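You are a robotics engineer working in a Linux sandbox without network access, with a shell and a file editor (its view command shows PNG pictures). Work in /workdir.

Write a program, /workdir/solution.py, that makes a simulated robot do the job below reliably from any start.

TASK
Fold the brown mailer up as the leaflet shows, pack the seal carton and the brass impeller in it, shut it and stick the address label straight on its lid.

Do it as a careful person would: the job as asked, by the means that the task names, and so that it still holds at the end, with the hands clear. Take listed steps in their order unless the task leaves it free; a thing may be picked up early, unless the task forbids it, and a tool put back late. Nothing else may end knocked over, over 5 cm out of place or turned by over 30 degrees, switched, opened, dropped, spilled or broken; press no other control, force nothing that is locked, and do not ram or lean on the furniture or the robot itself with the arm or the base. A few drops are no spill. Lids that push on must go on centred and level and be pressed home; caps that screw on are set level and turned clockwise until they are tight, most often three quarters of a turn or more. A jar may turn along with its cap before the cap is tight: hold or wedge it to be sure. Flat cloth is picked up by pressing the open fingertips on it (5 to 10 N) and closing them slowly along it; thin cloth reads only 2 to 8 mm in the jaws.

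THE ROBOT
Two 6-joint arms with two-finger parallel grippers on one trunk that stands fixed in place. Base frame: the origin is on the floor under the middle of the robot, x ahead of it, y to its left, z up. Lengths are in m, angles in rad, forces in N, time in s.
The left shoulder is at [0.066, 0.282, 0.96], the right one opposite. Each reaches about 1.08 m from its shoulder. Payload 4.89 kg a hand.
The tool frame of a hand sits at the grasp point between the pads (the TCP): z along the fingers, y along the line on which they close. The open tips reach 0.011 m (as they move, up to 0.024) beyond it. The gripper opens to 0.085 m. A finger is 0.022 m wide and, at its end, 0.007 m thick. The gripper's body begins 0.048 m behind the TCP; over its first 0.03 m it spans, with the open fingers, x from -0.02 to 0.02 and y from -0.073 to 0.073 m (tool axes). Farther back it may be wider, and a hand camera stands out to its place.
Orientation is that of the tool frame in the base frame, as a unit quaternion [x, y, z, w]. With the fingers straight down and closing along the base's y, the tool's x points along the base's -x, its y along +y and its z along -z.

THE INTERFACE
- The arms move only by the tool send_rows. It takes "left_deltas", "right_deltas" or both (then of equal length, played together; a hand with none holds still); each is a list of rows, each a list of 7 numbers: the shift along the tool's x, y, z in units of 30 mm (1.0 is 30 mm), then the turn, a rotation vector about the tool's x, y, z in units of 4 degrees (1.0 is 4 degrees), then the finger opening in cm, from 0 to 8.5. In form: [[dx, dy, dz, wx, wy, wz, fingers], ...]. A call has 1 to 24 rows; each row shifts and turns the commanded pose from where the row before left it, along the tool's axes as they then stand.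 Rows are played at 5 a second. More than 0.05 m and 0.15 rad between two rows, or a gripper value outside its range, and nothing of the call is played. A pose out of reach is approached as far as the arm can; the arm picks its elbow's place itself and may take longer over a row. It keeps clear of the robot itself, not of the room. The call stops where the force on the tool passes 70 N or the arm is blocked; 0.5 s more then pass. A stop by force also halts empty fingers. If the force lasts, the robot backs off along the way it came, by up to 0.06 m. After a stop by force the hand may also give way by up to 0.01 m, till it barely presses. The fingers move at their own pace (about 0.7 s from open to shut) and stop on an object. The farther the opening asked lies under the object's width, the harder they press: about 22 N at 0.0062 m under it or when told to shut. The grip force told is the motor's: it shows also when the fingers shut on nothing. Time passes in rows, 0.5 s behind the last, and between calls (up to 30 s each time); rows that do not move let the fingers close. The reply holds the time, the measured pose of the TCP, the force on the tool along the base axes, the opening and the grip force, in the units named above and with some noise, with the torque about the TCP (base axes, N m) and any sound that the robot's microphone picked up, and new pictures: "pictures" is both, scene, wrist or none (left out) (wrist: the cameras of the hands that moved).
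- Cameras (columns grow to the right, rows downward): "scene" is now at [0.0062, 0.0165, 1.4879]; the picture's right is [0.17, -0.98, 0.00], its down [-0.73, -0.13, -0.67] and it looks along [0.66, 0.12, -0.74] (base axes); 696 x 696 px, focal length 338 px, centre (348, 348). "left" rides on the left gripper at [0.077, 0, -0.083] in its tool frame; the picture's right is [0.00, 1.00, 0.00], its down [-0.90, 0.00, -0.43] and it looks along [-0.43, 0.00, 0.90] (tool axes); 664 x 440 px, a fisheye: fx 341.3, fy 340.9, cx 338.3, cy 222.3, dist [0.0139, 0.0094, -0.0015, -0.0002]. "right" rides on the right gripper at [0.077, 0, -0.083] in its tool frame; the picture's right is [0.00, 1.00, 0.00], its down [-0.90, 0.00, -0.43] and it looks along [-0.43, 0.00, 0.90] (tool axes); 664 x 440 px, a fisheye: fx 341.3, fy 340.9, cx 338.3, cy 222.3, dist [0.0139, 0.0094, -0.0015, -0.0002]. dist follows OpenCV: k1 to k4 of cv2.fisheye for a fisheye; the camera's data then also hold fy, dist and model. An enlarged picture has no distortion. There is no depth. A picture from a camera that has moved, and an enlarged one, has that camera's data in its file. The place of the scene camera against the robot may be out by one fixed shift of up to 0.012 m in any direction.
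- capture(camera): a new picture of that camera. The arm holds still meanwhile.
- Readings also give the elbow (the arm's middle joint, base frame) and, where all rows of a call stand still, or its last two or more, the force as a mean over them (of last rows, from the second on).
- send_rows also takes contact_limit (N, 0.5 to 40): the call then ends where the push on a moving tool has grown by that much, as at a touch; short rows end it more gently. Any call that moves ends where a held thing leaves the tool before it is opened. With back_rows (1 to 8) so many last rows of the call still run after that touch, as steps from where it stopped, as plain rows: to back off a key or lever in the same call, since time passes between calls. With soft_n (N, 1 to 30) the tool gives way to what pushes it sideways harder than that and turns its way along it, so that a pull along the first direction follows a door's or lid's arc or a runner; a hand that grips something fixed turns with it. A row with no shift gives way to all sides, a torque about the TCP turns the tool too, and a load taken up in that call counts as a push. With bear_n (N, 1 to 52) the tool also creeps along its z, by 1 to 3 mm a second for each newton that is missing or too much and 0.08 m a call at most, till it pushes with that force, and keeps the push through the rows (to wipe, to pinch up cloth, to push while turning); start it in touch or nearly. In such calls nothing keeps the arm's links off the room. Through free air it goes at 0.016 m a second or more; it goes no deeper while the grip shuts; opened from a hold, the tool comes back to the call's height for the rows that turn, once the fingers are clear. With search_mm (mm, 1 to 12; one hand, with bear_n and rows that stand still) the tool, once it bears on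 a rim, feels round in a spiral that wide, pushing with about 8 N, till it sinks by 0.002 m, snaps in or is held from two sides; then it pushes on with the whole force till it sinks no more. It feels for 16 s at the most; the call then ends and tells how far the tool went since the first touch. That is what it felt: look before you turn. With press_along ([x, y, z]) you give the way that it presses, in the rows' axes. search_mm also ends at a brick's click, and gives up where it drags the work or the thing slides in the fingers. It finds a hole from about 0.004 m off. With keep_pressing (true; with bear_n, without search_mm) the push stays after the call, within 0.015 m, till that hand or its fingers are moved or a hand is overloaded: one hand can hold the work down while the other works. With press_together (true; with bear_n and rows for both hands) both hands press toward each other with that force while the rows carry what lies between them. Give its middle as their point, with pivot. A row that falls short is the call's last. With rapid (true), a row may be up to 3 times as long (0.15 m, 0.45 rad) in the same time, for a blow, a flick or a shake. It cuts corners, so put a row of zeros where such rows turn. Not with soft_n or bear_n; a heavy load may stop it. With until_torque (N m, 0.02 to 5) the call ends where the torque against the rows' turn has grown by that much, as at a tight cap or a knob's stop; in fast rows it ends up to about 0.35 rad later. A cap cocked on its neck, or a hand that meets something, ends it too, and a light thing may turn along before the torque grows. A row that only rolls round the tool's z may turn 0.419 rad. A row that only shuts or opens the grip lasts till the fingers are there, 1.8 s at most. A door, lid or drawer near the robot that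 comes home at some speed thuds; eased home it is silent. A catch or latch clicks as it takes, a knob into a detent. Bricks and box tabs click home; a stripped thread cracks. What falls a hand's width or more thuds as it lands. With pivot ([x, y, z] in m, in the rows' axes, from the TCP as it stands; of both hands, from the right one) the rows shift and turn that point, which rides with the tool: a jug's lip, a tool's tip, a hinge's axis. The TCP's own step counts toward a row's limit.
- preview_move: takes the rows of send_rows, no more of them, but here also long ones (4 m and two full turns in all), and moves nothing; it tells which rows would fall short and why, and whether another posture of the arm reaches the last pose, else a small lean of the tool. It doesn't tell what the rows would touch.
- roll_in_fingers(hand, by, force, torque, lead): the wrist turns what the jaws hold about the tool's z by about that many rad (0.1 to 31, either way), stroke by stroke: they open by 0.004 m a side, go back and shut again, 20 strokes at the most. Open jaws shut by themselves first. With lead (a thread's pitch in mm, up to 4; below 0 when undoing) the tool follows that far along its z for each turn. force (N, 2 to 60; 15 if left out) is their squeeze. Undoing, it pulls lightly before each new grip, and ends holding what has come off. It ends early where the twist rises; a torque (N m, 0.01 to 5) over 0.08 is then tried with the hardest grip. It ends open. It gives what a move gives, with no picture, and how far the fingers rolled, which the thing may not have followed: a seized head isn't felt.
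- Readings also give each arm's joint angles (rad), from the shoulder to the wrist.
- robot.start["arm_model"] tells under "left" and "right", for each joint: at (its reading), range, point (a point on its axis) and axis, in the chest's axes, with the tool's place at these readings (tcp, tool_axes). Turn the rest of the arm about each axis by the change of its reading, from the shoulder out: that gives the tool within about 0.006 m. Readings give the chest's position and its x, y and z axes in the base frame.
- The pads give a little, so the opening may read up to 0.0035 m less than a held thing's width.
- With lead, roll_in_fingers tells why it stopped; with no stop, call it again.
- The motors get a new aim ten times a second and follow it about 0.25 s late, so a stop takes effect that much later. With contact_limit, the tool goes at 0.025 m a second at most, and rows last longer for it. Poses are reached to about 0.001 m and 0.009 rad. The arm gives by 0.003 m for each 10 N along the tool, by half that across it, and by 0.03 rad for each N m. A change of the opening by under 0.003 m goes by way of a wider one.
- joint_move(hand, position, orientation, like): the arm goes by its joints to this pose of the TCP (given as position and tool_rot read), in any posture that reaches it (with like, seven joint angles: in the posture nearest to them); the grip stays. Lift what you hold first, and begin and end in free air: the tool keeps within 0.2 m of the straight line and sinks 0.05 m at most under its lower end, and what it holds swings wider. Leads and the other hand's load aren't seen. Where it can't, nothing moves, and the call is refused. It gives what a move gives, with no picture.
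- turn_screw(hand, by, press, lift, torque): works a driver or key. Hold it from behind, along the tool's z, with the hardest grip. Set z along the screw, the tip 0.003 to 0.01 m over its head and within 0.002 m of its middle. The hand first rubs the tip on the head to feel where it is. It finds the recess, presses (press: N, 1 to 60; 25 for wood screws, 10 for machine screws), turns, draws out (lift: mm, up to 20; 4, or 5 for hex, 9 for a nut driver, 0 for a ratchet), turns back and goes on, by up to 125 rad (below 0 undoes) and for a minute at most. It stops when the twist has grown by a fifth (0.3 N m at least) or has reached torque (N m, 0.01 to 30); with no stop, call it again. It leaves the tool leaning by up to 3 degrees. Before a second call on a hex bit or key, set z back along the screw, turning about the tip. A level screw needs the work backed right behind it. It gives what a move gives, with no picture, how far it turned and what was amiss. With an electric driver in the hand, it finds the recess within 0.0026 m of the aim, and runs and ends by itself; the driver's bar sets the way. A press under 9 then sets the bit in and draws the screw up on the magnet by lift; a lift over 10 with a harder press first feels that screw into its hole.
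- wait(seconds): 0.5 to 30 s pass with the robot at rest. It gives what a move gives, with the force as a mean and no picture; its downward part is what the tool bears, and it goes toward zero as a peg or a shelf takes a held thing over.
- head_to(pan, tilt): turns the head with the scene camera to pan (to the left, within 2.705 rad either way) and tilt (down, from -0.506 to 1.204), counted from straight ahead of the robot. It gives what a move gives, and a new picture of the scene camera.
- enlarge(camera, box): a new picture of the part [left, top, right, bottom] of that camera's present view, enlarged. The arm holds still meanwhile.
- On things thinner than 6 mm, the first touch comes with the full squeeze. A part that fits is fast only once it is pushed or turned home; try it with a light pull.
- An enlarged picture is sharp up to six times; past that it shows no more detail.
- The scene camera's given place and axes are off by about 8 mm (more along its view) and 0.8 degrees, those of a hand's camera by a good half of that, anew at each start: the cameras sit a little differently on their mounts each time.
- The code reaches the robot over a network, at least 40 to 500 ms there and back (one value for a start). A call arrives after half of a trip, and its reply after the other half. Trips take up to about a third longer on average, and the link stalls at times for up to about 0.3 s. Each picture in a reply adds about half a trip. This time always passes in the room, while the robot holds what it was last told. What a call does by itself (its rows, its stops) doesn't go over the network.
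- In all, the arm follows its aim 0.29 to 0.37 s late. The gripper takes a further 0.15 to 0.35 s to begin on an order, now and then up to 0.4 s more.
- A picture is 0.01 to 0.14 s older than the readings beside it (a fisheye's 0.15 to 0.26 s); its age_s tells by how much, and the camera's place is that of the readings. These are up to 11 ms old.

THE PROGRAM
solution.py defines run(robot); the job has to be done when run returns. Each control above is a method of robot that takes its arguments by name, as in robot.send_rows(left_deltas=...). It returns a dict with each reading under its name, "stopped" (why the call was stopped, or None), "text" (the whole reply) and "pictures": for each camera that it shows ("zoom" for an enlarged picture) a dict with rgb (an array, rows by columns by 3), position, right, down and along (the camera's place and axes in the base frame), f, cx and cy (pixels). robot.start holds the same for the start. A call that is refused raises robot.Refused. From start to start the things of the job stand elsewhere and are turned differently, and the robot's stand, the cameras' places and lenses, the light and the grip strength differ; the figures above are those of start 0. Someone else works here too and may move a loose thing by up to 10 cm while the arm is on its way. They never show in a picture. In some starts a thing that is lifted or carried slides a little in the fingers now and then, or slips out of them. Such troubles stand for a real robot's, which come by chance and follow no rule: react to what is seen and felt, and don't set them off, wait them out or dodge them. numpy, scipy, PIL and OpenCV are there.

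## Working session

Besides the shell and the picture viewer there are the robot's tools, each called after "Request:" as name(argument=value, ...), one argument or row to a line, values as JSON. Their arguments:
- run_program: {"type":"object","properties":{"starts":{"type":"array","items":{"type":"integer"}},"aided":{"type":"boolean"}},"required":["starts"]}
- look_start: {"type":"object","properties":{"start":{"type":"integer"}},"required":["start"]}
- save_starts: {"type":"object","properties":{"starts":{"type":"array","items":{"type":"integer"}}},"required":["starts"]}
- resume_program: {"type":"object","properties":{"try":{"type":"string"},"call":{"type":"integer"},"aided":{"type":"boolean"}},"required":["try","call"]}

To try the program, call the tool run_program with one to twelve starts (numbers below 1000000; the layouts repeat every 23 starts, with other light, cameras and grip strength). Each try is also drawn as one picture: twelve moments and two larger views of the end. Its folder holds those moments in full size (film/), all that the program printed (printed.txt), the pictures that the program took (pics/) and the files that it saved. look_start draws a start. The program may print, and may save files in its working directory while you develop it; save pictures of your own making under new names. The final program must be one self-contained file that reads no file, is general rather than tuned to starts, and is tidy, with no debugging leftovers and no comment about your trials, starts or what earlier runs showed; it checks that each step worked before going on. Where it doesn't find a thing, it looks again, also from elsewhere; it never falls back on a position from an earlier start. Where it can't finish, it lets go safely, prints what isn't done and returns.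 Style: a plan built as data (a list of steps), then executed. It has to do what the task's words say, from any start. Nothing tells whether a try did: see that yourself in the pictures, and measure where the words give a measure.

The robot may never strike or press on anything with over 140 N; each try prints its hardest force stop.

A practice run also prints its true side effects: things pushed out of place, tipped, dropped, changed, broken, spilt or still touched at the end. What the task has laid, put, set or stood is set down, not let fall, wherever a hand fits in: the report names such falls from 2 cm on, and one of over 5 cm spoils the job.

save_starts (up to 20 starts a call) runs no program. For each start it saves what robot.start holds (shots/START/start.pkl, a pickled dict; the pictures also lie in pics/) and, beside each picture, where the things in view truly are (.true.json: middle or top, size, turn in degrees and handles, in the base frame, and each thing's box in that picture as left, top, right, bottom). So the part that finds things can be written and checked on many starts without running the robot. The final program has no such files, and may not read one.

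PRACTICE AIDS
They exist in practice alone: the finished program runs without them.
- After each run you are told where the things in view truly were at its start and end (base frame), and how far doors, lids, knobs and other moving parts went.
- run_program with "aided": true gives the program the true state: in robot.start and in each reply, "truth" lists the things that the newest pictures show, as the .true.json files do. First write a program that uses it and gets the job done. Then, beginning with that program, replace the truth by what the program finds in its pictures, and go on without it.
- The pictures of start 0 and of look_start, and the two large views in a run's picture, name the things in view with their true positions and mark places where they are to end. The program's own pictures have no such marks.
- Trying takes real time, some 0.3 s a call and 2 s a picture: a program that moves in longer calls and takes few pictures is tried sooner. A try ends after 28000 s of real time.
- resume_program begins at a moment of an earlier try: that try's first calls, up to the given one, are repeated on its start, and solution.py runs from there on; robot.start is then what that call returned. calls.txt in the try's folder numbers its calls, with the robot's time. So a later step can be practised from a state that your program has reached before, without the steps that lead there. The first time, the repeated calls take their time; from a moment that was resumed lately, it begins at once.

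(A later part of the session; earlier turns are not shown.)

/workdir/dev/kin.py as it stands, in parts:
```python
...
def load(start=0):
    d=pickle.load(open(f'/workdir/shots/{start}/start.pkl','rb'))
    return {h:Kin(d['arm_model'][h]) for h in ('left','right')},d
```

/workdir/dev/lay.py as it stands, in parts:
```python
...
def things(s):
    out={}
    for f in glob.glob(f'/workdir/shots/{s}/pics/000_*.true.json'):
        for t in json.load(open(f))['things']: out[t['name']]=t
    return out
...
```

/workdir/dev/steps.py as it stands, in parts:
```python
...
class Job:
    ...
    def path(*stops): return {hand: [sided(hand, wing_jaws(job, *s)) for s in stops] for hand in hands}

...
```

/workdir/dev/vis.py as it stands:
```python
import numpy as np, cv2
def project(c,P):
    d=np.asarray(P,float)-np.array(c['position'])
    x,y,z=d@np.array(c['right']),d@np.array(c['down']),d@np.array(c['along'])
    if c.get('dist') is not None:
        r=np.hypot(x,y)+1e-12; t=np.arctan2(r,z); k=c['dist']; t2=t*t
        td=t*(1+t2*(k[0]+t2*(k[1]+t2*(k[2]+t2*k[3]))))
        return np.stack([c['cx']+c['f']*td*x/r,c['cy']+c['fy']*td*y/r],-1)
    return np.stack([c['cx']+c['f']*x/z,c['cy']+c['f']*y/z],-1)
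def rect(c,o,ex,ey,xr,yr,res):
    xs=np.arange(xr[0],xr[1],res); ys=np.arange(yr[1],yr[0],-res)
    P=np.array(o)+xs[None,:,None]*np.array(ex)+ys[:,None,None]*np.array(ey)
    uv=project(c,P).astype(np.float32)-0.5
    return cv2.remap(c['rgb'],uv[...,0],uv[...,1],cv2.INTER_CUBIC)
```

```bash
cd /workdir; cat dev/rep.py; cat dev/loc.py
```

```text
"""My own rough model of the cell, for designing motions offline."""
import numpy as np, mujoco, cv2, sys
from scipy.spatial import ConvexHull
from kin import *
T=1.5
import os
MARGIN=' margin="0.005" gap="0.005"' if int(mujoco.__version__.split('.')[1])<9 else ' gap="0.005"'
def mir(P): return [(-x,y) for x,y in P]
def box(x0,x1,y0,y1): return [(x0,y0),(x1,y0),(x1,y1),(x0,y1)]
EAR=[(89.9,59.3),(139,59.3),(141.7,62),(141.7,101),(119,115),(89.9,117)]
WING=[(81.8,121.5),(99,128),(118,143),(134.3,168),(134.3,204),(81.8,222)]
TUCK=[(-77,229),(77,229),(77,268),(72,279),(61,284),(-61,284),(-72,279),(-77,268)]
PAN={'floor':(None,box(-93.2,93.2,-56.5,56.5),None,None,0),
 'front wall':('floor',box(-89.9,89.9,-119.4,-56.5),(0,-56.5),(-1,0),180),
 'back wall':('floor',box(-89.9,89.9,56.5,119.4),(0,56.5),(1,0),180),
 'lid':('back wall',box(-81.8,81.8,119.4,229),(0,119.4),(1,0),164),
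 'tuck flap':('lid',TUCK,(0,229),(1,0),154)}
for n,s in (('right',1),('left',-1)):
    f=(lambda P:P) if s>0 else mir
    PAN[n+' front ear']=('front wall',f([(x,-y) for x,y in EAR]),(s*89.9,-88),(0,-s),58)
    PAN[n+' back ear']=('back wall',f(EAR),(s*89.9,88),(0,-s),58)
    PAN[n+' lid wing']=('lid',f(WING),(s*81.8,172),(0,-s),100)
    PAN[n+' outer wall']=('floor',f(box(93.2,156.3,-57.8,57.8)),(s*93.2,0),(0,-s),113)
    PAN[n+' wall top']=(n+' outer wall',f(box(156.3,163.2,-54.5,54.5)),(s*156.3,0),(0,-s),109)
    PAN[n+' inner wall']=(n+' wall top',f([(163.2,-54),(223.3,-51),(223.3,51),(163.2,54)]),(s*163.2,0),(0,-s),108)
def build(o,yaw,edge,mu_pad,mu_tab,mu_card,items,limit):
    assets=[]
    def mesh(name,V):
        assets.append(f'<mesh name="{name}" vertex="'+' '.join('%.5f'%v for v in np.ravel(V))+'"/>')
    def panel(n):
        par,P,piv,ax,L=PAN[n]; k=n.replace(' ','_')
        mesh(k,[(x/1e3,y/1e3,z/1e3) for x,y in P for z in (-T,T)])
        j='<freejoint name="floor"/>' if par is None else f'<joint name="{k}" pos="{piv[0]/1e3} {piv[1]/1e3} 0" axis="{ax[0]} {ax[1]} 0" range="-100 {limit}" stiffness="1" damping="{L*5e-5}" armature="{L*4e-7}" frictionloss="{L*1.2e-4}" solimpfriction="0.999 0.9999 0.001" solreffriction="0.004 1" solreflimit="0.004 1"/>'
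        pos=f'pos="{o[0]} {o[1]} {0.7415}" euler="0 0 {yaw}"' if par is None else ''
        Q=np.array(P)/1e3; c=(Q.max(0)+Q.min(0))/2; z=(Q.max(0)-Q.min(0))/2
        shape=f'type="box" pos="{c[0]} {c[1]} 0" size="{z[0]} {z[1]} {T/1e3}"' if len(P)==4 and 'inner' not in n else f'type="mesh" mesh="{k}"'
        return f'<body name="{k}" {pos}>{j}<geom name="{k}" {shape} density="170" contype="2" conaffinity="7" friction="{mu_card}" rgba=".75 .6 .42 1"/>'+''.join(panel(c) for c in PAN if PAN[c][0]==n)+'</body>'
    blank=panel('floor')
    def prism(name,P,w): mesh(name,[(x/1e3,y/1e3,z/1e3) for y,z in P for x in (-w,w)]); return f'type="mesh" mesh="{name}"'
    hands=acts=eqs=''
    for h in ('left','right'):
        G='contype="4" conaffinity="10" priority="2" mass="0.01"'+MARGIN
        D=G+' friction="0.5" rgba=".3 .3 .33 1"'
        fing=''
        for s in (1,-1):
            k=f'{h}{s}'; m=lambda P:[(s*y,z) for y,z in P]
            fing+=f'''<body pos="0 {s*0.0132} -0.078" gravcomp="1"><joint name="a{k}" axis="{s} 0 0" range="-2 47" armature="0.002" damping="0.15"/>
            <geom name="link{k}" {prism('l'+k,m([(-6,0),(0,-6),(6,-3),(42,41),(37,50),(31,46)]),19.5)} {D}/>
            <body pos="0 {s*0.037} 0.044" gravcomp="1"><joint name="b{k}" axis="{-s} 0 0" armature="0.002"/>
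            <geom name="pad{k}" type="box" size="0.011 0.0035 0.01875" pos="0 {s*-0.0042} 0.0257" {G} friction="{mu_pad}" rgba=".6 .6 .65 1"/>
            <geom name="back{k}" {prism('f'+k,m([(-1,5),(5,5),(5,35),(2,38),(-1,38)]),7.5)} {D}/>
            <geom name="knuckle{k}" {prism('k'+k,m([(-6,-4),(-6,6),(5,6),(21,-1),(24,-7),(19,-13)]),13.5)} {D}/></body></body>
            <body pos="0 {s*0.0306} -0.084" gravcomp="1"><joint name="c{k}" axis="{s} 0 0" armature="0.002"/>
            <body pos="0 {s*0.0315} -0.0037" gravcomp="1"><joint name="d{k}" axis="{-s} 0 0" armature="0.002"/>
            <geom name="coupler{k}" {prism('c'+k,m([(-6,0),(0,-6),(6,0),(12,47),(6,53),(0,47)]),17.5)} {D}/></body><inertial pos="0 0 0" mass="0.01" diaginertia="1e-5 1e-5 1e-5"/></body>'''
            E='solref="0.004 1" solimp="0.99 0.999 0.001"'
            eqs+=f'<joint joint1="b{k}" joint2="a{k}" {E}/><joint joint1="c{k}" joint2="a{k}" {E}/><joint joint1="d{k}" joint2="a{k}" polycoef="0 0.01 0 0 0" {E}/>'
        eqs+=f'<joint joint1="a{h}1" joint2="a{h}-1" {E}/>'
        hands+=f'''<body name="m{h}" mocap="true"><site name="m{h}"/></body><body name="{h}" gravcomp="1"><freejoint name="{h}"/><site name="{h}"/>
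        <inertial pos="0 0 0" mass="3" diaginertia="0.03 0.03 0.03"/>
        <geom name="barrel{h}" type="cylinder" size="0.038 0.09" pos="0 0 -0.193" {D}/>
        <geom name="palm{h}" {prism('p'+h,[(-15,-48),(15,-48),(42,-85),(37,-104),(-37,-104),(-42,-85)],12)} {D}/>
        <geom name="sbox{h}" type="box" size="0.0125 0.022 0.019" pos="-0.0425 0 -0.103" {D}/>
        <geom name="cam{h}" type="box" size="0.013 0.013 0.013" pos="0.083 0 -0.101" euler="0 -25 0" {D}/>
        <geom name="stalk{h}" type="box" size="0.022 0.005 0.005" pos="0.054 0 -0.114" euler="0 -25 0" {D}/>{fing}</body>'''
        acts+=f'<position name="g{h}" joint="a{h}1" kp="22" forcerange="-2.4 2.4"/>'
    its=''
    for n,(x,y,a) in items.items():
        g={'seal carton':'type="box" size="0.036 0.024 0.0095" mass="0.04" rgba=".9 .5 .1 1"','brass impeller':'type="cylinder" size="0.026 0.009" mass="0.12" rgba=".8 .7 .1 1"'}[n]
        its+=f'<body name="{n}" pos="{x} {y} 0.7496" euler="0 0 {a}"><freejoint/><geom name="{n}" {g} contype="2" conaffinity="7" friction="0.5"/></body>'
    return f'''<mujoco><option timestep="0.002" jacobian="sparse" tolerance="1e-7" iterations="30" integrator="implicitfast" cone="elliptic" impratio="50" noslip_iterations="0"><flag multiccd="enable"/></option>
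    <default><geom solref="0.004 1" solimp="0.97 0.995 0.0005"/></default><asset>{''.join(assets)}</asset>
    <worldbody><geom name="top" type="box" size="0.3 0.6 0.015" pos="{edge+0.3} 0.05 0.725" contype="8" conaffinity="2" priority="1" friction="{mu_tab}" rgba=".3 .5 .42 1"/><geom name="table" type="plane" size="2 2 1" pos="0 0 0.74" contype="0" conaffinity="0" priority="1" friction="{mu_tab}"/>
    {blank}{its}{hands}</worldbody><equality>{eqs}</equality><actuator>{acts}</actuator></mujoco>'''
def gap2a(g): return np.arcsin(0.037/0.0575)-np.arcsin((0.037-(0.085-g)/2)/0.0575)
def a2gap(a): return 0.085-2*(0.037-0.0575*np.sin(np.arcsin(0.037/0.0575)-a))
HS=('left','right')
class Refused(Exception): pass
class Robot:
    Refused=Refused
    def __init__(s,o=(0.7241,0.1012),yaw=-103.1,edge=0.6,seed=0,mu_pad=0.6,mu_tab=0.5,mu_card=0.45,items={},limit=179,back=(0.48,9),slop=0.0005,start=0):
        s.m=m=mujoco.MjModel.from_xml_string(build(o,yaw,edge,mu_pad,mu_tab,mu_card,items,limit)); s.d=d=mujoco.MjData(m)
        s.rng=np.random.default_rng(seed); s.K,st=load(start); s.items=items; s.back=back; s.slop=slop
        s.names=[n for n in PAN if n!='floor']; J=[m.joint(n.replace(' ','_')) for n in s.names]
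        s.qa=np.array([j.qposadr[0] for j in J]); s.ji=np.array([j.id for j in J]); s.L=np.array([PAN[n][4] for n in s.names])/180
        s.mx=np.zeros(len(J)); s.rest=np.zeros(len(J)); s.latched={}
        s.cmd={};s.aim={};s.g={};s.gq={};s.keep={};s.F={};s.M={};s.hist={};s.play={};s.Ff={}
        for h in HS:
            p,R=s.K[h].tcp.copy(),s.K[h].R0.copy(); s.cmd[h]=[p,R]; s.aim[h]=[p.copy(),R.copy()]; s.g[h]=0.085; s.gq[h]=0.085; s.play[h]=p.copy()
            a=m.joint(h).qposadr[0]; d.qpos[a:a+3]=p; d.qpos[a+3:a+7]=np.roll(Rot.from_matrix(R).as_quat(),1); s.F[h]=np.zeros(3); s.M[h]=np.zeros(3); s.Ff[h]=np.zeros(3)
            s.hist[h]=[(p.copy(),R.copy())]*10
        s.hb={h:m.body(h).id for h in HS}; s.hv={h:m.joint(h).dofadr[0] for h in HS}
        for h in HS: m.dof_damping[s.hv[h]:s.hv[h]+3]=300; m.dof_damping[s.hv[h]+3:s.hv[h]+6]=1.8
        mujoco.mj_forward(m,d); s.tick(0.1); s.calls=0; s.peak=0; s.warned=set(); s.frames=[]; s.film=None; s.touch={}
        s.start=s.reply(None); s.start['arm_model']=st['arm_model']; s.start['pictures']={}
    def creases(s):
        m,d=s.m,s.d; q=np.degrees(d.qpos[s.qa]); s.mx=np.maximum(s.mx,np.abs(q))
        s.cr=getattr(s,'cr',0*q); s.cr=s.cr+(1-s.cr)*(np.abs(q)>np.maximum(20,0.93*s.mx))*0.01/5
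        sb=np.maximum(12,np.minimum(s.mx,(s.back[0]-0.08*s.cr)*s.mx+s.back[1]))
        My=np.interp(s.mx,[0,45,100],[0.23,0.23,0.16])*s.L*(1-0.15*s.cr)
        s.rest=np.clip(s.rest,q-sb,q+sb); m.jnt_stiffness[s.ji]=My/np.radians(sb); m.qpos_spring[s.qa]=np.radians(s.rest)
        fl=m.body('floor').id; Rf=d.xmat[fl].reshape(3,3); d.qfrc_applied[:]=0
        for n,sg in (('right',1),('left',-1)):
            b=m.body(n+'_inner_wall').id; p=d.xpos[b]+d.xmat[b].reshape(3,3)@[sg*0.2245,0,0]; l=Rf.T@(p-d.xpos[fl])
            if n not in s.latched and abs(sg*l[0]-0.0863)<0.0015 and l[2]<0.0045:
                s.latched[n]=d.time; s.sound='click'
                for k in (' outer wall',' wall top',' inner wall'):
                    i=s.names.index(n+k); m.jnt_range[s.ji[i]]=np.radians([89,90.5])
    def pose(s,h): return s.d.xpos[s.hb[h]].copy(),s.d.xmat[s.hb[h]].reshape(3,3).copy()
    def tick(s,dur=0.02):
        m,d=s.m,s.d
        for _ in range(int(round(dur/0.02))):
            for h in HS:
                s.hist[h]=s.hist[h][1:]+[(s.cmd[h][0].copy(),s.cmd[h][1].copy())]; p,R=s.hist[h][2]
                s.play[h]=np.clip(s.play[h],p-s.slop,p+s.slop)
                s.aim[h][0]=s.aim[h][0]+0.18*(s.play[h]-s.aim[h][0]); D=s.aim[h][1].T@R; s.aim[h][1]=s.aim[h][1]@rv(0.09*np.array([D[2,1]-D[1,2],D[0,2]-D[2,0],D[1,0]-D[0,1]]))
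                tg=s.g[h] if s.g[h]>0 else -0.007
                s.gq[h]+=np.clip(tg-s.gq[h],-0.0024,0.0024); d.ctrl[m.actuator('g'+h).id]=gap2a(s.gq[h])
            for _ in range(2):
                s.creases()
                for h in HS:
                    p,R=s.pose(h); f=R@((R.T@(s.aim[h][0]-p))*[5000,5000,3300]); D=s.aim[h][1]@R.T; t=33*0.5*np.array([D[2,1]-D[1,2],D[0,2]-D[2,0],D[1,0]-D[0,1]])
                    d.xfrc_applied[s.hb[h]]=np.r_[f,t]; v=d.qvel[s.hv[h]:s.hv[h]+3]
                    s.F[h]=-(f-300*v); s.M[h]=-t
                mujoco.mj_step(m,d,5)
            for h in HS: s.Ff[h]+=0.35*(s.F[h]-s.Ff[h])
            if getattr(s,'touch',None) is not None:
                k=(m.geom_contype[d.contact.geom]==4).any(1)
                for (g1,g2),dist in zip(d.contact.geom[k],d.contact.dist[k]):
                    if m.geom_contype[g1]!=4: g1,g2=g2,g1
                    a,b=m.geom(g1).name,m.geom(g2).name
                    a=a.replace('left','L').replace('right','R').replace('-1','').replace('1','').replace('back','pad')+'>'+(''.join(w[0] for w in b.split('_')).upper() if '_' in b else b)
                    s.touch[a]=min(s.touch.get(a,9),max(0,dist*1000))
    def angles(s): return dict(zip(s.names,np.degrees(s.d.qpos[s.qa])))
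    def truth(s):
        d,m=s.d,s.m; out=[]
        for n,b in [('brown mailer','floor')]+[(n,n) for n in s.items]:
            i=m.body(b).id; R=d.xmat[i].reshape(3,3)
            out.append(dict(name=n,centre=list(d.xpos[i]),yaw=np.degrees(np.arctan2(R[1,0],R[0,0])),tilt=round(np.degrees(np.arccos(min(1,R[2,2]))))))
        return out+[dict(name='brown mailer '+n,now=a) for n,a in s.angles().items()]
    def reply(s,stop,text=''):
        r={'stopped':stop,'time_s':s.d.time,'truth':s.truth(),'pictures':{},'text':text+'time_s'}
        if getattr(s,'sound',None): r['sound']=s.sound; r['text']+='\nheard: '+s.sound; s.sound=None
        for h in HS:
            p,R=s.pose(h); r[h+'_position']=list(p); r[h+'_tool_rot']=list(Rot.from_matrix(R).as_quat())
            r[h+'_contact_force']=list(s.Ff[h]+s.rng.normal(0,0.55,3)); r[h+'_mean force']=list(s.Ff[h]+s.rng.normal(0,0.15,3)); r[h+'_moment']=list(s.M[h])
            r[h+'_finger_gap']=max(0,a2gap(s.d.joint(f'a{h}1').qpos[0])); r[h+'_joint angles']=list(np.insert(s.K[h].q,2,0))
        return r
    def check(s):
        for h in HS:
            k=s.K[h]; k.q,e=k.ik(*s.cmd[h])
            if e>0.001 and (s.calls,h) not in s.warned: s.warned.add((s.calls,h)); print('  REACH',h,s.cmd[h][0].round(3),k.q.round(2),'%.3f'%e)
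        C={h:s.K[h].caps(s.K[h].q) for h in HS}
        c=min(segd(a,b,c,d)-r-q+0.015*(i>4 or j>4) for i,(a,b,r) in enumerate(C['left']) for j,(c,d,q) in enumerate(C['right']))
        if c<0.03 and (s.calls,'c') not in s.warned: s.warned.add((s.calls,'c')); print('  ARMS CLOSE %.3f'%c)
        for h in HS:
            lo=min(min(a[2],b[2])-r if max(a[0],b[0])>0.50 else 1 for a,b,r in C[h][:4])
            if lo<0.80 and (s.calls,'t') not in s.warned: s.warned.add((s.calls,'t')); print('  ARM LOW',h,'%.3f'%lo)
    def send_rows(s,left_deltas=None,right_deltas=None,contact_limit=None,bear_n=None,press_along=None,keep_pressing=False,pictures=None,press_together=False):
        rows={h:np.array(r,float) for h,r in zip(HS,(left_deltas,right_deltas)) if r is not None}; s.calls+=1
        for r in rows.values():
            assert 1<=len(r)<=24 and np.linalg.norm(r[:,:3],axis=1).max()*0.03<=0.0501 and r[:,6].min()>=0 and r[:,6].max()<=8.5
            assert all(np.linalg.norm(x[3:6])*np.radians(4)<=(0.419 if not np.any(x[:5]) else 0.1501) for x in r)
        for h in rows: s.keep.pop(h,None)
        s.tick(0.12); F0={h:s.Ff[h].copy() for h in HS}; stop=None
        for i in range(len(next(iter(rows.values())))):
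            n=10
            if contact_limit: n=max(10,int(max(np.linalg.norm(r[i,:3])*0.03 for r in rows.values())/0.025/0.02))
            if all(not np.any(r[i,:6]) for r in rows.values()): n=max(n,int(max(abs(r[i,6]/100-s.g[h]) for h,r in rows.items())/0.0024+10*any(abs(r[i,6]/100-s.g[h])>1e-4 for h,r in rows.items())))
            dp={h:s.cmd[h][1]@r[i,:3]*0.03/n for h,r in rows.items()}
            for j in range(n):
                for h,r in rows.items():
                    s.g[h]=r[i,6]/100; s.cmd[h][0]=s.cmd[h][0]+dp[h]; s.cmd[h][1]=s.cmd[h][1]@rv(np.radians(4)*r[i,3:6]/n)
                    if bear_n:
                        u=s.cmd[h][1]@(np.array(press_along) if press_along else [0,0,1.]); miss=bear_n+s.Ff[h]@u
                        s.cmd[h][0]=s.cmd[h][0]+u*np.clip(miss*0.0009,-0.016,0.016)*0.02
                s.tick()
                for h in HS:
                    s.peak=max(s.peak,np.linalg.norm(s.Ff[h]))
                    if np.linalg.norm(s.Ff[h])>70: stop=f'stopped ({h} hand): the force on the tool passed its limit'
                    if contact_limit and h in rows and np.any(dp[h]) and -(s.Ff[h]-F0[h])@dp[h]/np.linalg.norm(dp[h])>contact_limit: stop=f'stopped ({h} hand): the force on the tool changed by as much as was asked'
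                if stop: break
            s.check()
            if stop: break
        if stop:
            for h in HS:
                if h not in s.keep or 'limit' in stop: s.cmd[h][0]=s.pose(h)[0]+0; s.hist[h]=[(s.cmd[h][0].copy(),s.cmd[h][1].copy())]*10; s.aim[h][0]=s.cmd[h][0].copy()
        s.tick(0.5); r=None
        if bear_n:
            for h in rows:
                if keep_pressing: s.keep[h]=1
                else:
                    u=s.cmd[h][1]@(np.array(press_along) if press_along else [0,0,1.]); r=s.reply(stop); s.cmd[h][0]=s.cmd[h][0]-u*((s.cmd[h][0]-s.pose(h)[0])@u)*0.7
        r=r or s.reply(stop); s.tick(0.12); return r
    def wait(s,seconds): s.tick(seconds); return s.reply(None)
    def __getstate__(s): return dict(s.__dict__)
    def polys(s):
        m,d=s.m,s.d
        if not hasattr(s,'faces'):
            s.faces=[]
                z=m.geom_size[g]; t=m.geom_type[g]
                if t==0: continue
                if t==7: i=m.geom_dataid[g]; V=m.mesh_vert[m.mesh_vertadr[i]:m.mesh_vertadr[i]+m.mesh_vertnum[i]].astype(float)
                elif t==6: V=np.array([(a,b,c) for a in (-1,1) for b in (-1,1) for c in (-1,1)])*z
                else: V=np.array([(z[0]*np.cos(a),z[0]*np.sin(a),c*z[1]) for a in np.arange(14)*np.pi/7 for c in (-1,1)])
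                for e in np.unique(ConvexHull(V).equations.round(4),axis=0):
                    P=V[np.abs(V@e[:3]+e[3])<1.5e-4]
                    if len(P)>2: s.faces.append((g,P,e[:3]))
        for g,P,n in s.faces:
            R=d.geom_xmat[g].reshape(3,3); yield P@R.T+d.geom_xpos[g],R@n,m.geom_rgba[g]
    def draw(s,c,az=180,el=35,S=440,width=0.44):
        a,e=np.radians([az,el]); v=np.array([np.cos(a)*np.cos(e),np.sin(a)*np.cos(e),np.sin(e)]); r=np.array([-np.sin(a),np.cos(a),0]); u=np.cross(v,r); k=S/width
        im=np.full((S,S,3),235,np.uint8); Z=np.full((S,S),-9.); yy,xx=np.mgrid[:S,:S]
        for P,n,col in s.polys():
            if n@v<0.01: continue
            Q=P-c; uv=cv2.convexHull(np.c_[S/2+k*Q@r,S/2-k*Q@u].round().astype(np.int32))
            x,y,w,h=cv2.boundingRect(uv); x0,y0,x1,y1=max(x,0),max(y,0),min(x+w,S),min(y+h,S)
            if x0>=x1 or y0>=y1: continue
            M=np.zeros((y1-y0,x1-x0),np.uint8); cv2.fillConvexPoly(M,uv-[x0,y0],1); cv2.polylines(M,[uv-[x0,y0]],True,2)
            z=np.clip((Q[0]@n-(xx[y0:y1,x0:x1]-S/2)/k*(r@n)+(yy[y0:y1,x0:x1]-S/2)/k*(u@n))/(n@v),(Q@v).min(),(Q@v).max())
            ok=(M>0)&(z>Z[y0:y1,x0:x1]); Z[y0:y1,x0:x1][ok]=z[ok]; cc=255*col[2::-1]*(0.7+0.3*n@[-0.5,0.3,0.8])
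            im[y0:y1,x0:x1][ok&(M==1)]=cc; im[y0:y1,x0:x1][ok&(M==2)]=cc*0.5
        return im
    def shot(s,name,c,**k):
        im=s.draw(np.array(c),**k); cv2.putText(im,name,(4,18),0,0.6,(0,0,200),2); s.frames.append(im)
    def save(s,f='/tmp/a.png',cols=4,pick=None):
        ims=[s.frames[i] for i in pick if i<len(s.frames)] if pick else list(s.frames); cols=min(cols,len(ims))
        while len(ims)%cols: ims.append(np.zeros_like(ims[0]))
        cv2.imwrite(f,np.vstack([np.hstack(ims[i:i+cols]) for i in range(0,len(ims),cols)]))
import sys,pickle,os; sys.path.insert(0,'/workdir/dev')
import rep
src=''.join(open('/workdir/dev/'+f).read() for f in ['core.py','dbg.py']+sys.argv[1].split('+'))
ns={}; exec(compile(src,'x','exec'),ns)
a=sys.argv[2] if len(sys.argv)>2 else ''
if a.startswith('@'):
    r=pickle.load(open('/tmp/%s.pkl'%a[1:],'rb')); r.frames=[]; m=r.start['arm_model']; r.start=r.reply(None); r.start['arm_model']=m; r.peak=0
else: r=rep.Robot(**eval('dict(%s)'%a))
ns['ARG']=os.environ.get('A','')
try: ns['run'](r)
finally:
    print('peak %.0f N, %d calls, %.0f s'%(r.peak,r.calls,r.d.time))
    if r.frames: r.save(pick=eval(sys.argv[3]) if len(sys.argv)>3 and sys.argv[3] else None)
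    if os.environ.get('SAVE'): r.frames=[]; pickle.dump(r,open('/tmp/%s.pkl'%os.environ['SAVE'],'wb'))
```

```bash
cd /workdir; cat dev/kin.py; python3 - <<'E'
import pickle,json,glob
d=pickle.load(open('shots/0/start.pkl','rb'))
for k,v in d['pictures'].items(): print(k,{a:b for a,b in v.items() if a!='rgb'})
print([k for k in d])
import sys; sys.path.insert(0,'dev')
from lay import things
T=things(0)
for n,t in T.items():
    if not n.startswith('brown mailer ') or 'wing' in n: print({k:v for k,v in t.items() if k!='box'})
E
cat runs/045_start1/pics/*zoom.json | head -40 | tr -d '\n ' | cut -c1-900
```

```text
import numpy as np, pickle
from scipy.spatial.transform import Rotation as Rot
def rv(v):
    t=np.linalg.norm(v)
    if t<1e-12: return np.eye(3)
    k=np.array(v)/t; K=np.array([[0,-k[2],k[1]],[k[2],0,-k[0]],[-k[1],k[0],0]])
    return np.eye(3)+np.sin(t)*K+(1-np.cos(t))*K@K
def logr(R): return Rot.from_matrix(R).as_rotvec()
class Kin:
    def __init__(s,m,chest=(0,0,0.96)):
        I=[0,1,3,4,5,6]
        s.at=np.array(m['at'])[I]; s.rng=np.array(m['range'])[I]; s.pt=np.array(m['point'])[I]+chest
        s.ax=np.array(m['axis'])[I]; s.ax/=np.linalg.norm(s.ax,axis=1)[:,None]
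        s.tcp=np.array(m['tcp'])+chest; s.R0=Rot.from_matrix(np.array(m['tool_axes']).T).as_matrix(); s.q=s.at.copy()
    def fk(s,q):
        R=np.eye(3); t=np.zeros(3); P=[];A=[]
        for i in range(6):
            P.append(R@s.pt[i]+t); A.append(R@s.ax[i])
            Ri=rv(s.ax[i]*(q[i]-s.at[i])); t=t+R@(s.pt[i]-Ri@s.pt[i]); R=R@Ri
        return R@s.tcp+t,R@s.R0,np.array(P),np.array(A)
    def ik(s,p,R,q=None,it=40):
        q=(s.q if q is None else q).copy()
        for _ in range(it):
            pp,RR,P,A=s.fk(q); e=np.r_[p-pp,0.3*logr(R@RR.T)]
            if np.linalg.norm(e)<2e-5: break
            J=np.r_[np.cross(A,pp-P).T,0.3*A.T]
            dq=J.T@np.linalg.solve(J@J.T+1e-4*np.eye(6),e); dq*=min(1,0.3/max(1e-9,np.abs(dq).max()))
            q=np.clip(q+dq,s.rng[:,0],s.rng[:,1])
        return q,np.linalg.norm(e)
    def caps(s,q):
        "capsules of forearm, wrists and the tool's barrel"
        p,R,P,A=s.fk(q); z=R[:,2]; W=P[5]-z*0.1
        n=P[4]-P[3]; n/=np.linalg.norm(n); a=W-P[4]; a/=np.linalg.norm(a); cam=p+R@[0.083,0,-0.101]
        return [(P[2],P[3],0.04),(P[3]-n*0.02,P[3]+n*0.12,0.04),(P[4]-a*0.01,P[4]+a*0.11,0.04),(W-z*0.02,W+z*0.06,0.04),(W,p-z*0.125,0.04),(p-z*0.103,cam,0.018),(p-z*0.064-R[:,1]*0.052,p-z*0.064+R[:,1]*0.052,0.02)]
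def segd(a,b,c,d):
    t=np.linspace(0,1,15)[:,None]; X=a+t*(b-a); v=d-c; u=np.clip((X-c)@v/(v@v),0,1)[:,None]
    return np.linalg.norm(X-c-u*v,axis=1).min()
def load(start=0):
    d=pickle.load(open(f'/workdir/shots/{start}/start.pkl','rb'))
    return {h:Kin(d['arm_model'][h]) for h in ('left','right')},d
scene {'position': array([0.0062, 0.0165, 1.4879]), 'right': array([ 0.1749, -0.9846,  0.    ]), 'down': array([-0.7335, -0.1303, -0.6671]), 'along': array([ 0.6569,  0.1167, -0.7449]), 'f': 337.8, 'cx': 348.0, 'cy': 348.0, 'age_s': 0.138}
right {'position': array([ 0.4411, -0.2139,  1.1397]), 'right': array([-9.e-04,  1.e+00, -8.e-04]), 'down': array([0.9033, 0.0011, 0.4291]), 'along': array([ 4.291e-01, -3.000e-04, -9.033e-01]), 'f': 341.3, 'cx': 338.3, 'cy': 222.3, 'fy': 340.9, 'dist': array([ 0.0139,  0.0094, -0.0015, -0.0002]), 'model': 'fisheye', 'age_s': 0.203}
left {'position': array([0.5818, 0.3094, 1.1314]), 'right': array([-7.0e-04,  1.0e+00, -1.3e-03]), 'down': array([0.9031, 0.0012, 0.4293]), 'along': array([ 4.293e-01, -9.000e-04, -9.031e-01]), 'f': 341.3, 'cx': 338.3, 'cy': 222.3, 'fy': 340.9, 'dist': array([ 0.0139,  0.0094, -0.0015, -0.0002]), 'model': 'fisheye', 'age_s': 0.16}
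['stopped', 'text', 'time_s', 'left_position', 'left_tool_rot', 'left_contact_force', 'left_moment', 'left_finger_gap', 'left_gripper_force', 'left_joint angles', 'left_elbow', 'right_position', 'right_tool_rot', 'right_contact_force', 'right_moment', 'right_finger_gap', 'right_gripper_force', 'right_joint angles', 'right_elbow', 'chest position', 'chest axes', 'head pan, tilt', 'pictures', 'arm_model']
{'name': 'brown mailer', 'centre': [0.724, 0.101, 0.741], 'size': [0.186, 0.113, 0.003], 'yaw': -103.0, 'tilt': 0, 'foot_top_z': [0.74, 0.743]}
{'name': 'seal carton', 'centre': [0.834, -0.19, 0.749], 'size': [0.072, 0.048, 0.019], 'yaw': -50.0, 'tilt': 0, 'foot_top_z': [0.74, 0.759]}
{'name': 'brass impeller', 'centre': [0.728, -0.191, 0.749], 'size': [0.052, 0.052, 0.018], 'yaw': 21.0, 'tilt': 0, 'foot_top_z': [0.74, 0.757]}
{'name': 'address label', 'centre': [0.857, 0.378, 0.815], 'size': [0.095, 0.095, 0.0], 'yaw': -76.0, 'tilt': 0, 'foot_top_z': [0.814, 0.816]}
{'name': 'label feeder', 'centre': [0.891, 0.387, 0.777], 'size': [0.12, 0.118, 0.075], 'yaw': -76.0, 'tilt': 0, 'foot_top_z': [0.74, 0.815]}
{"position":[0.0093,-0.0014,1.4902],"right":[-0.015,-0.9999,0.0],"down":[-0.728,0.011,-0.6854],"along":[0.6854,-0.0103,-0.7281],"f":1283.0,"cx":395.5,"cy":435.0,"age_s":0.105}{"position":[0.0093,-0.0014,1.4902],"right":[-0.015,-0.9999,0.0],"down":[-0.728,0.011,-0.6854],"along":[0.6854,-0.0103,-0.7281],"f":1283.0,"cx":395.5,"cy":435.0,"age_s":0.124}{"position":[0.0093,-0.0014,1.4902],"right":[-0.015,-0.9999,0.0],"down":[-0.728,0.011,-0.6854],"along":[0.6854,-0.0103,-0.7281],"f":1283.0,"cx":395.5,"cy":435.0,"age_s":0.097}
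```

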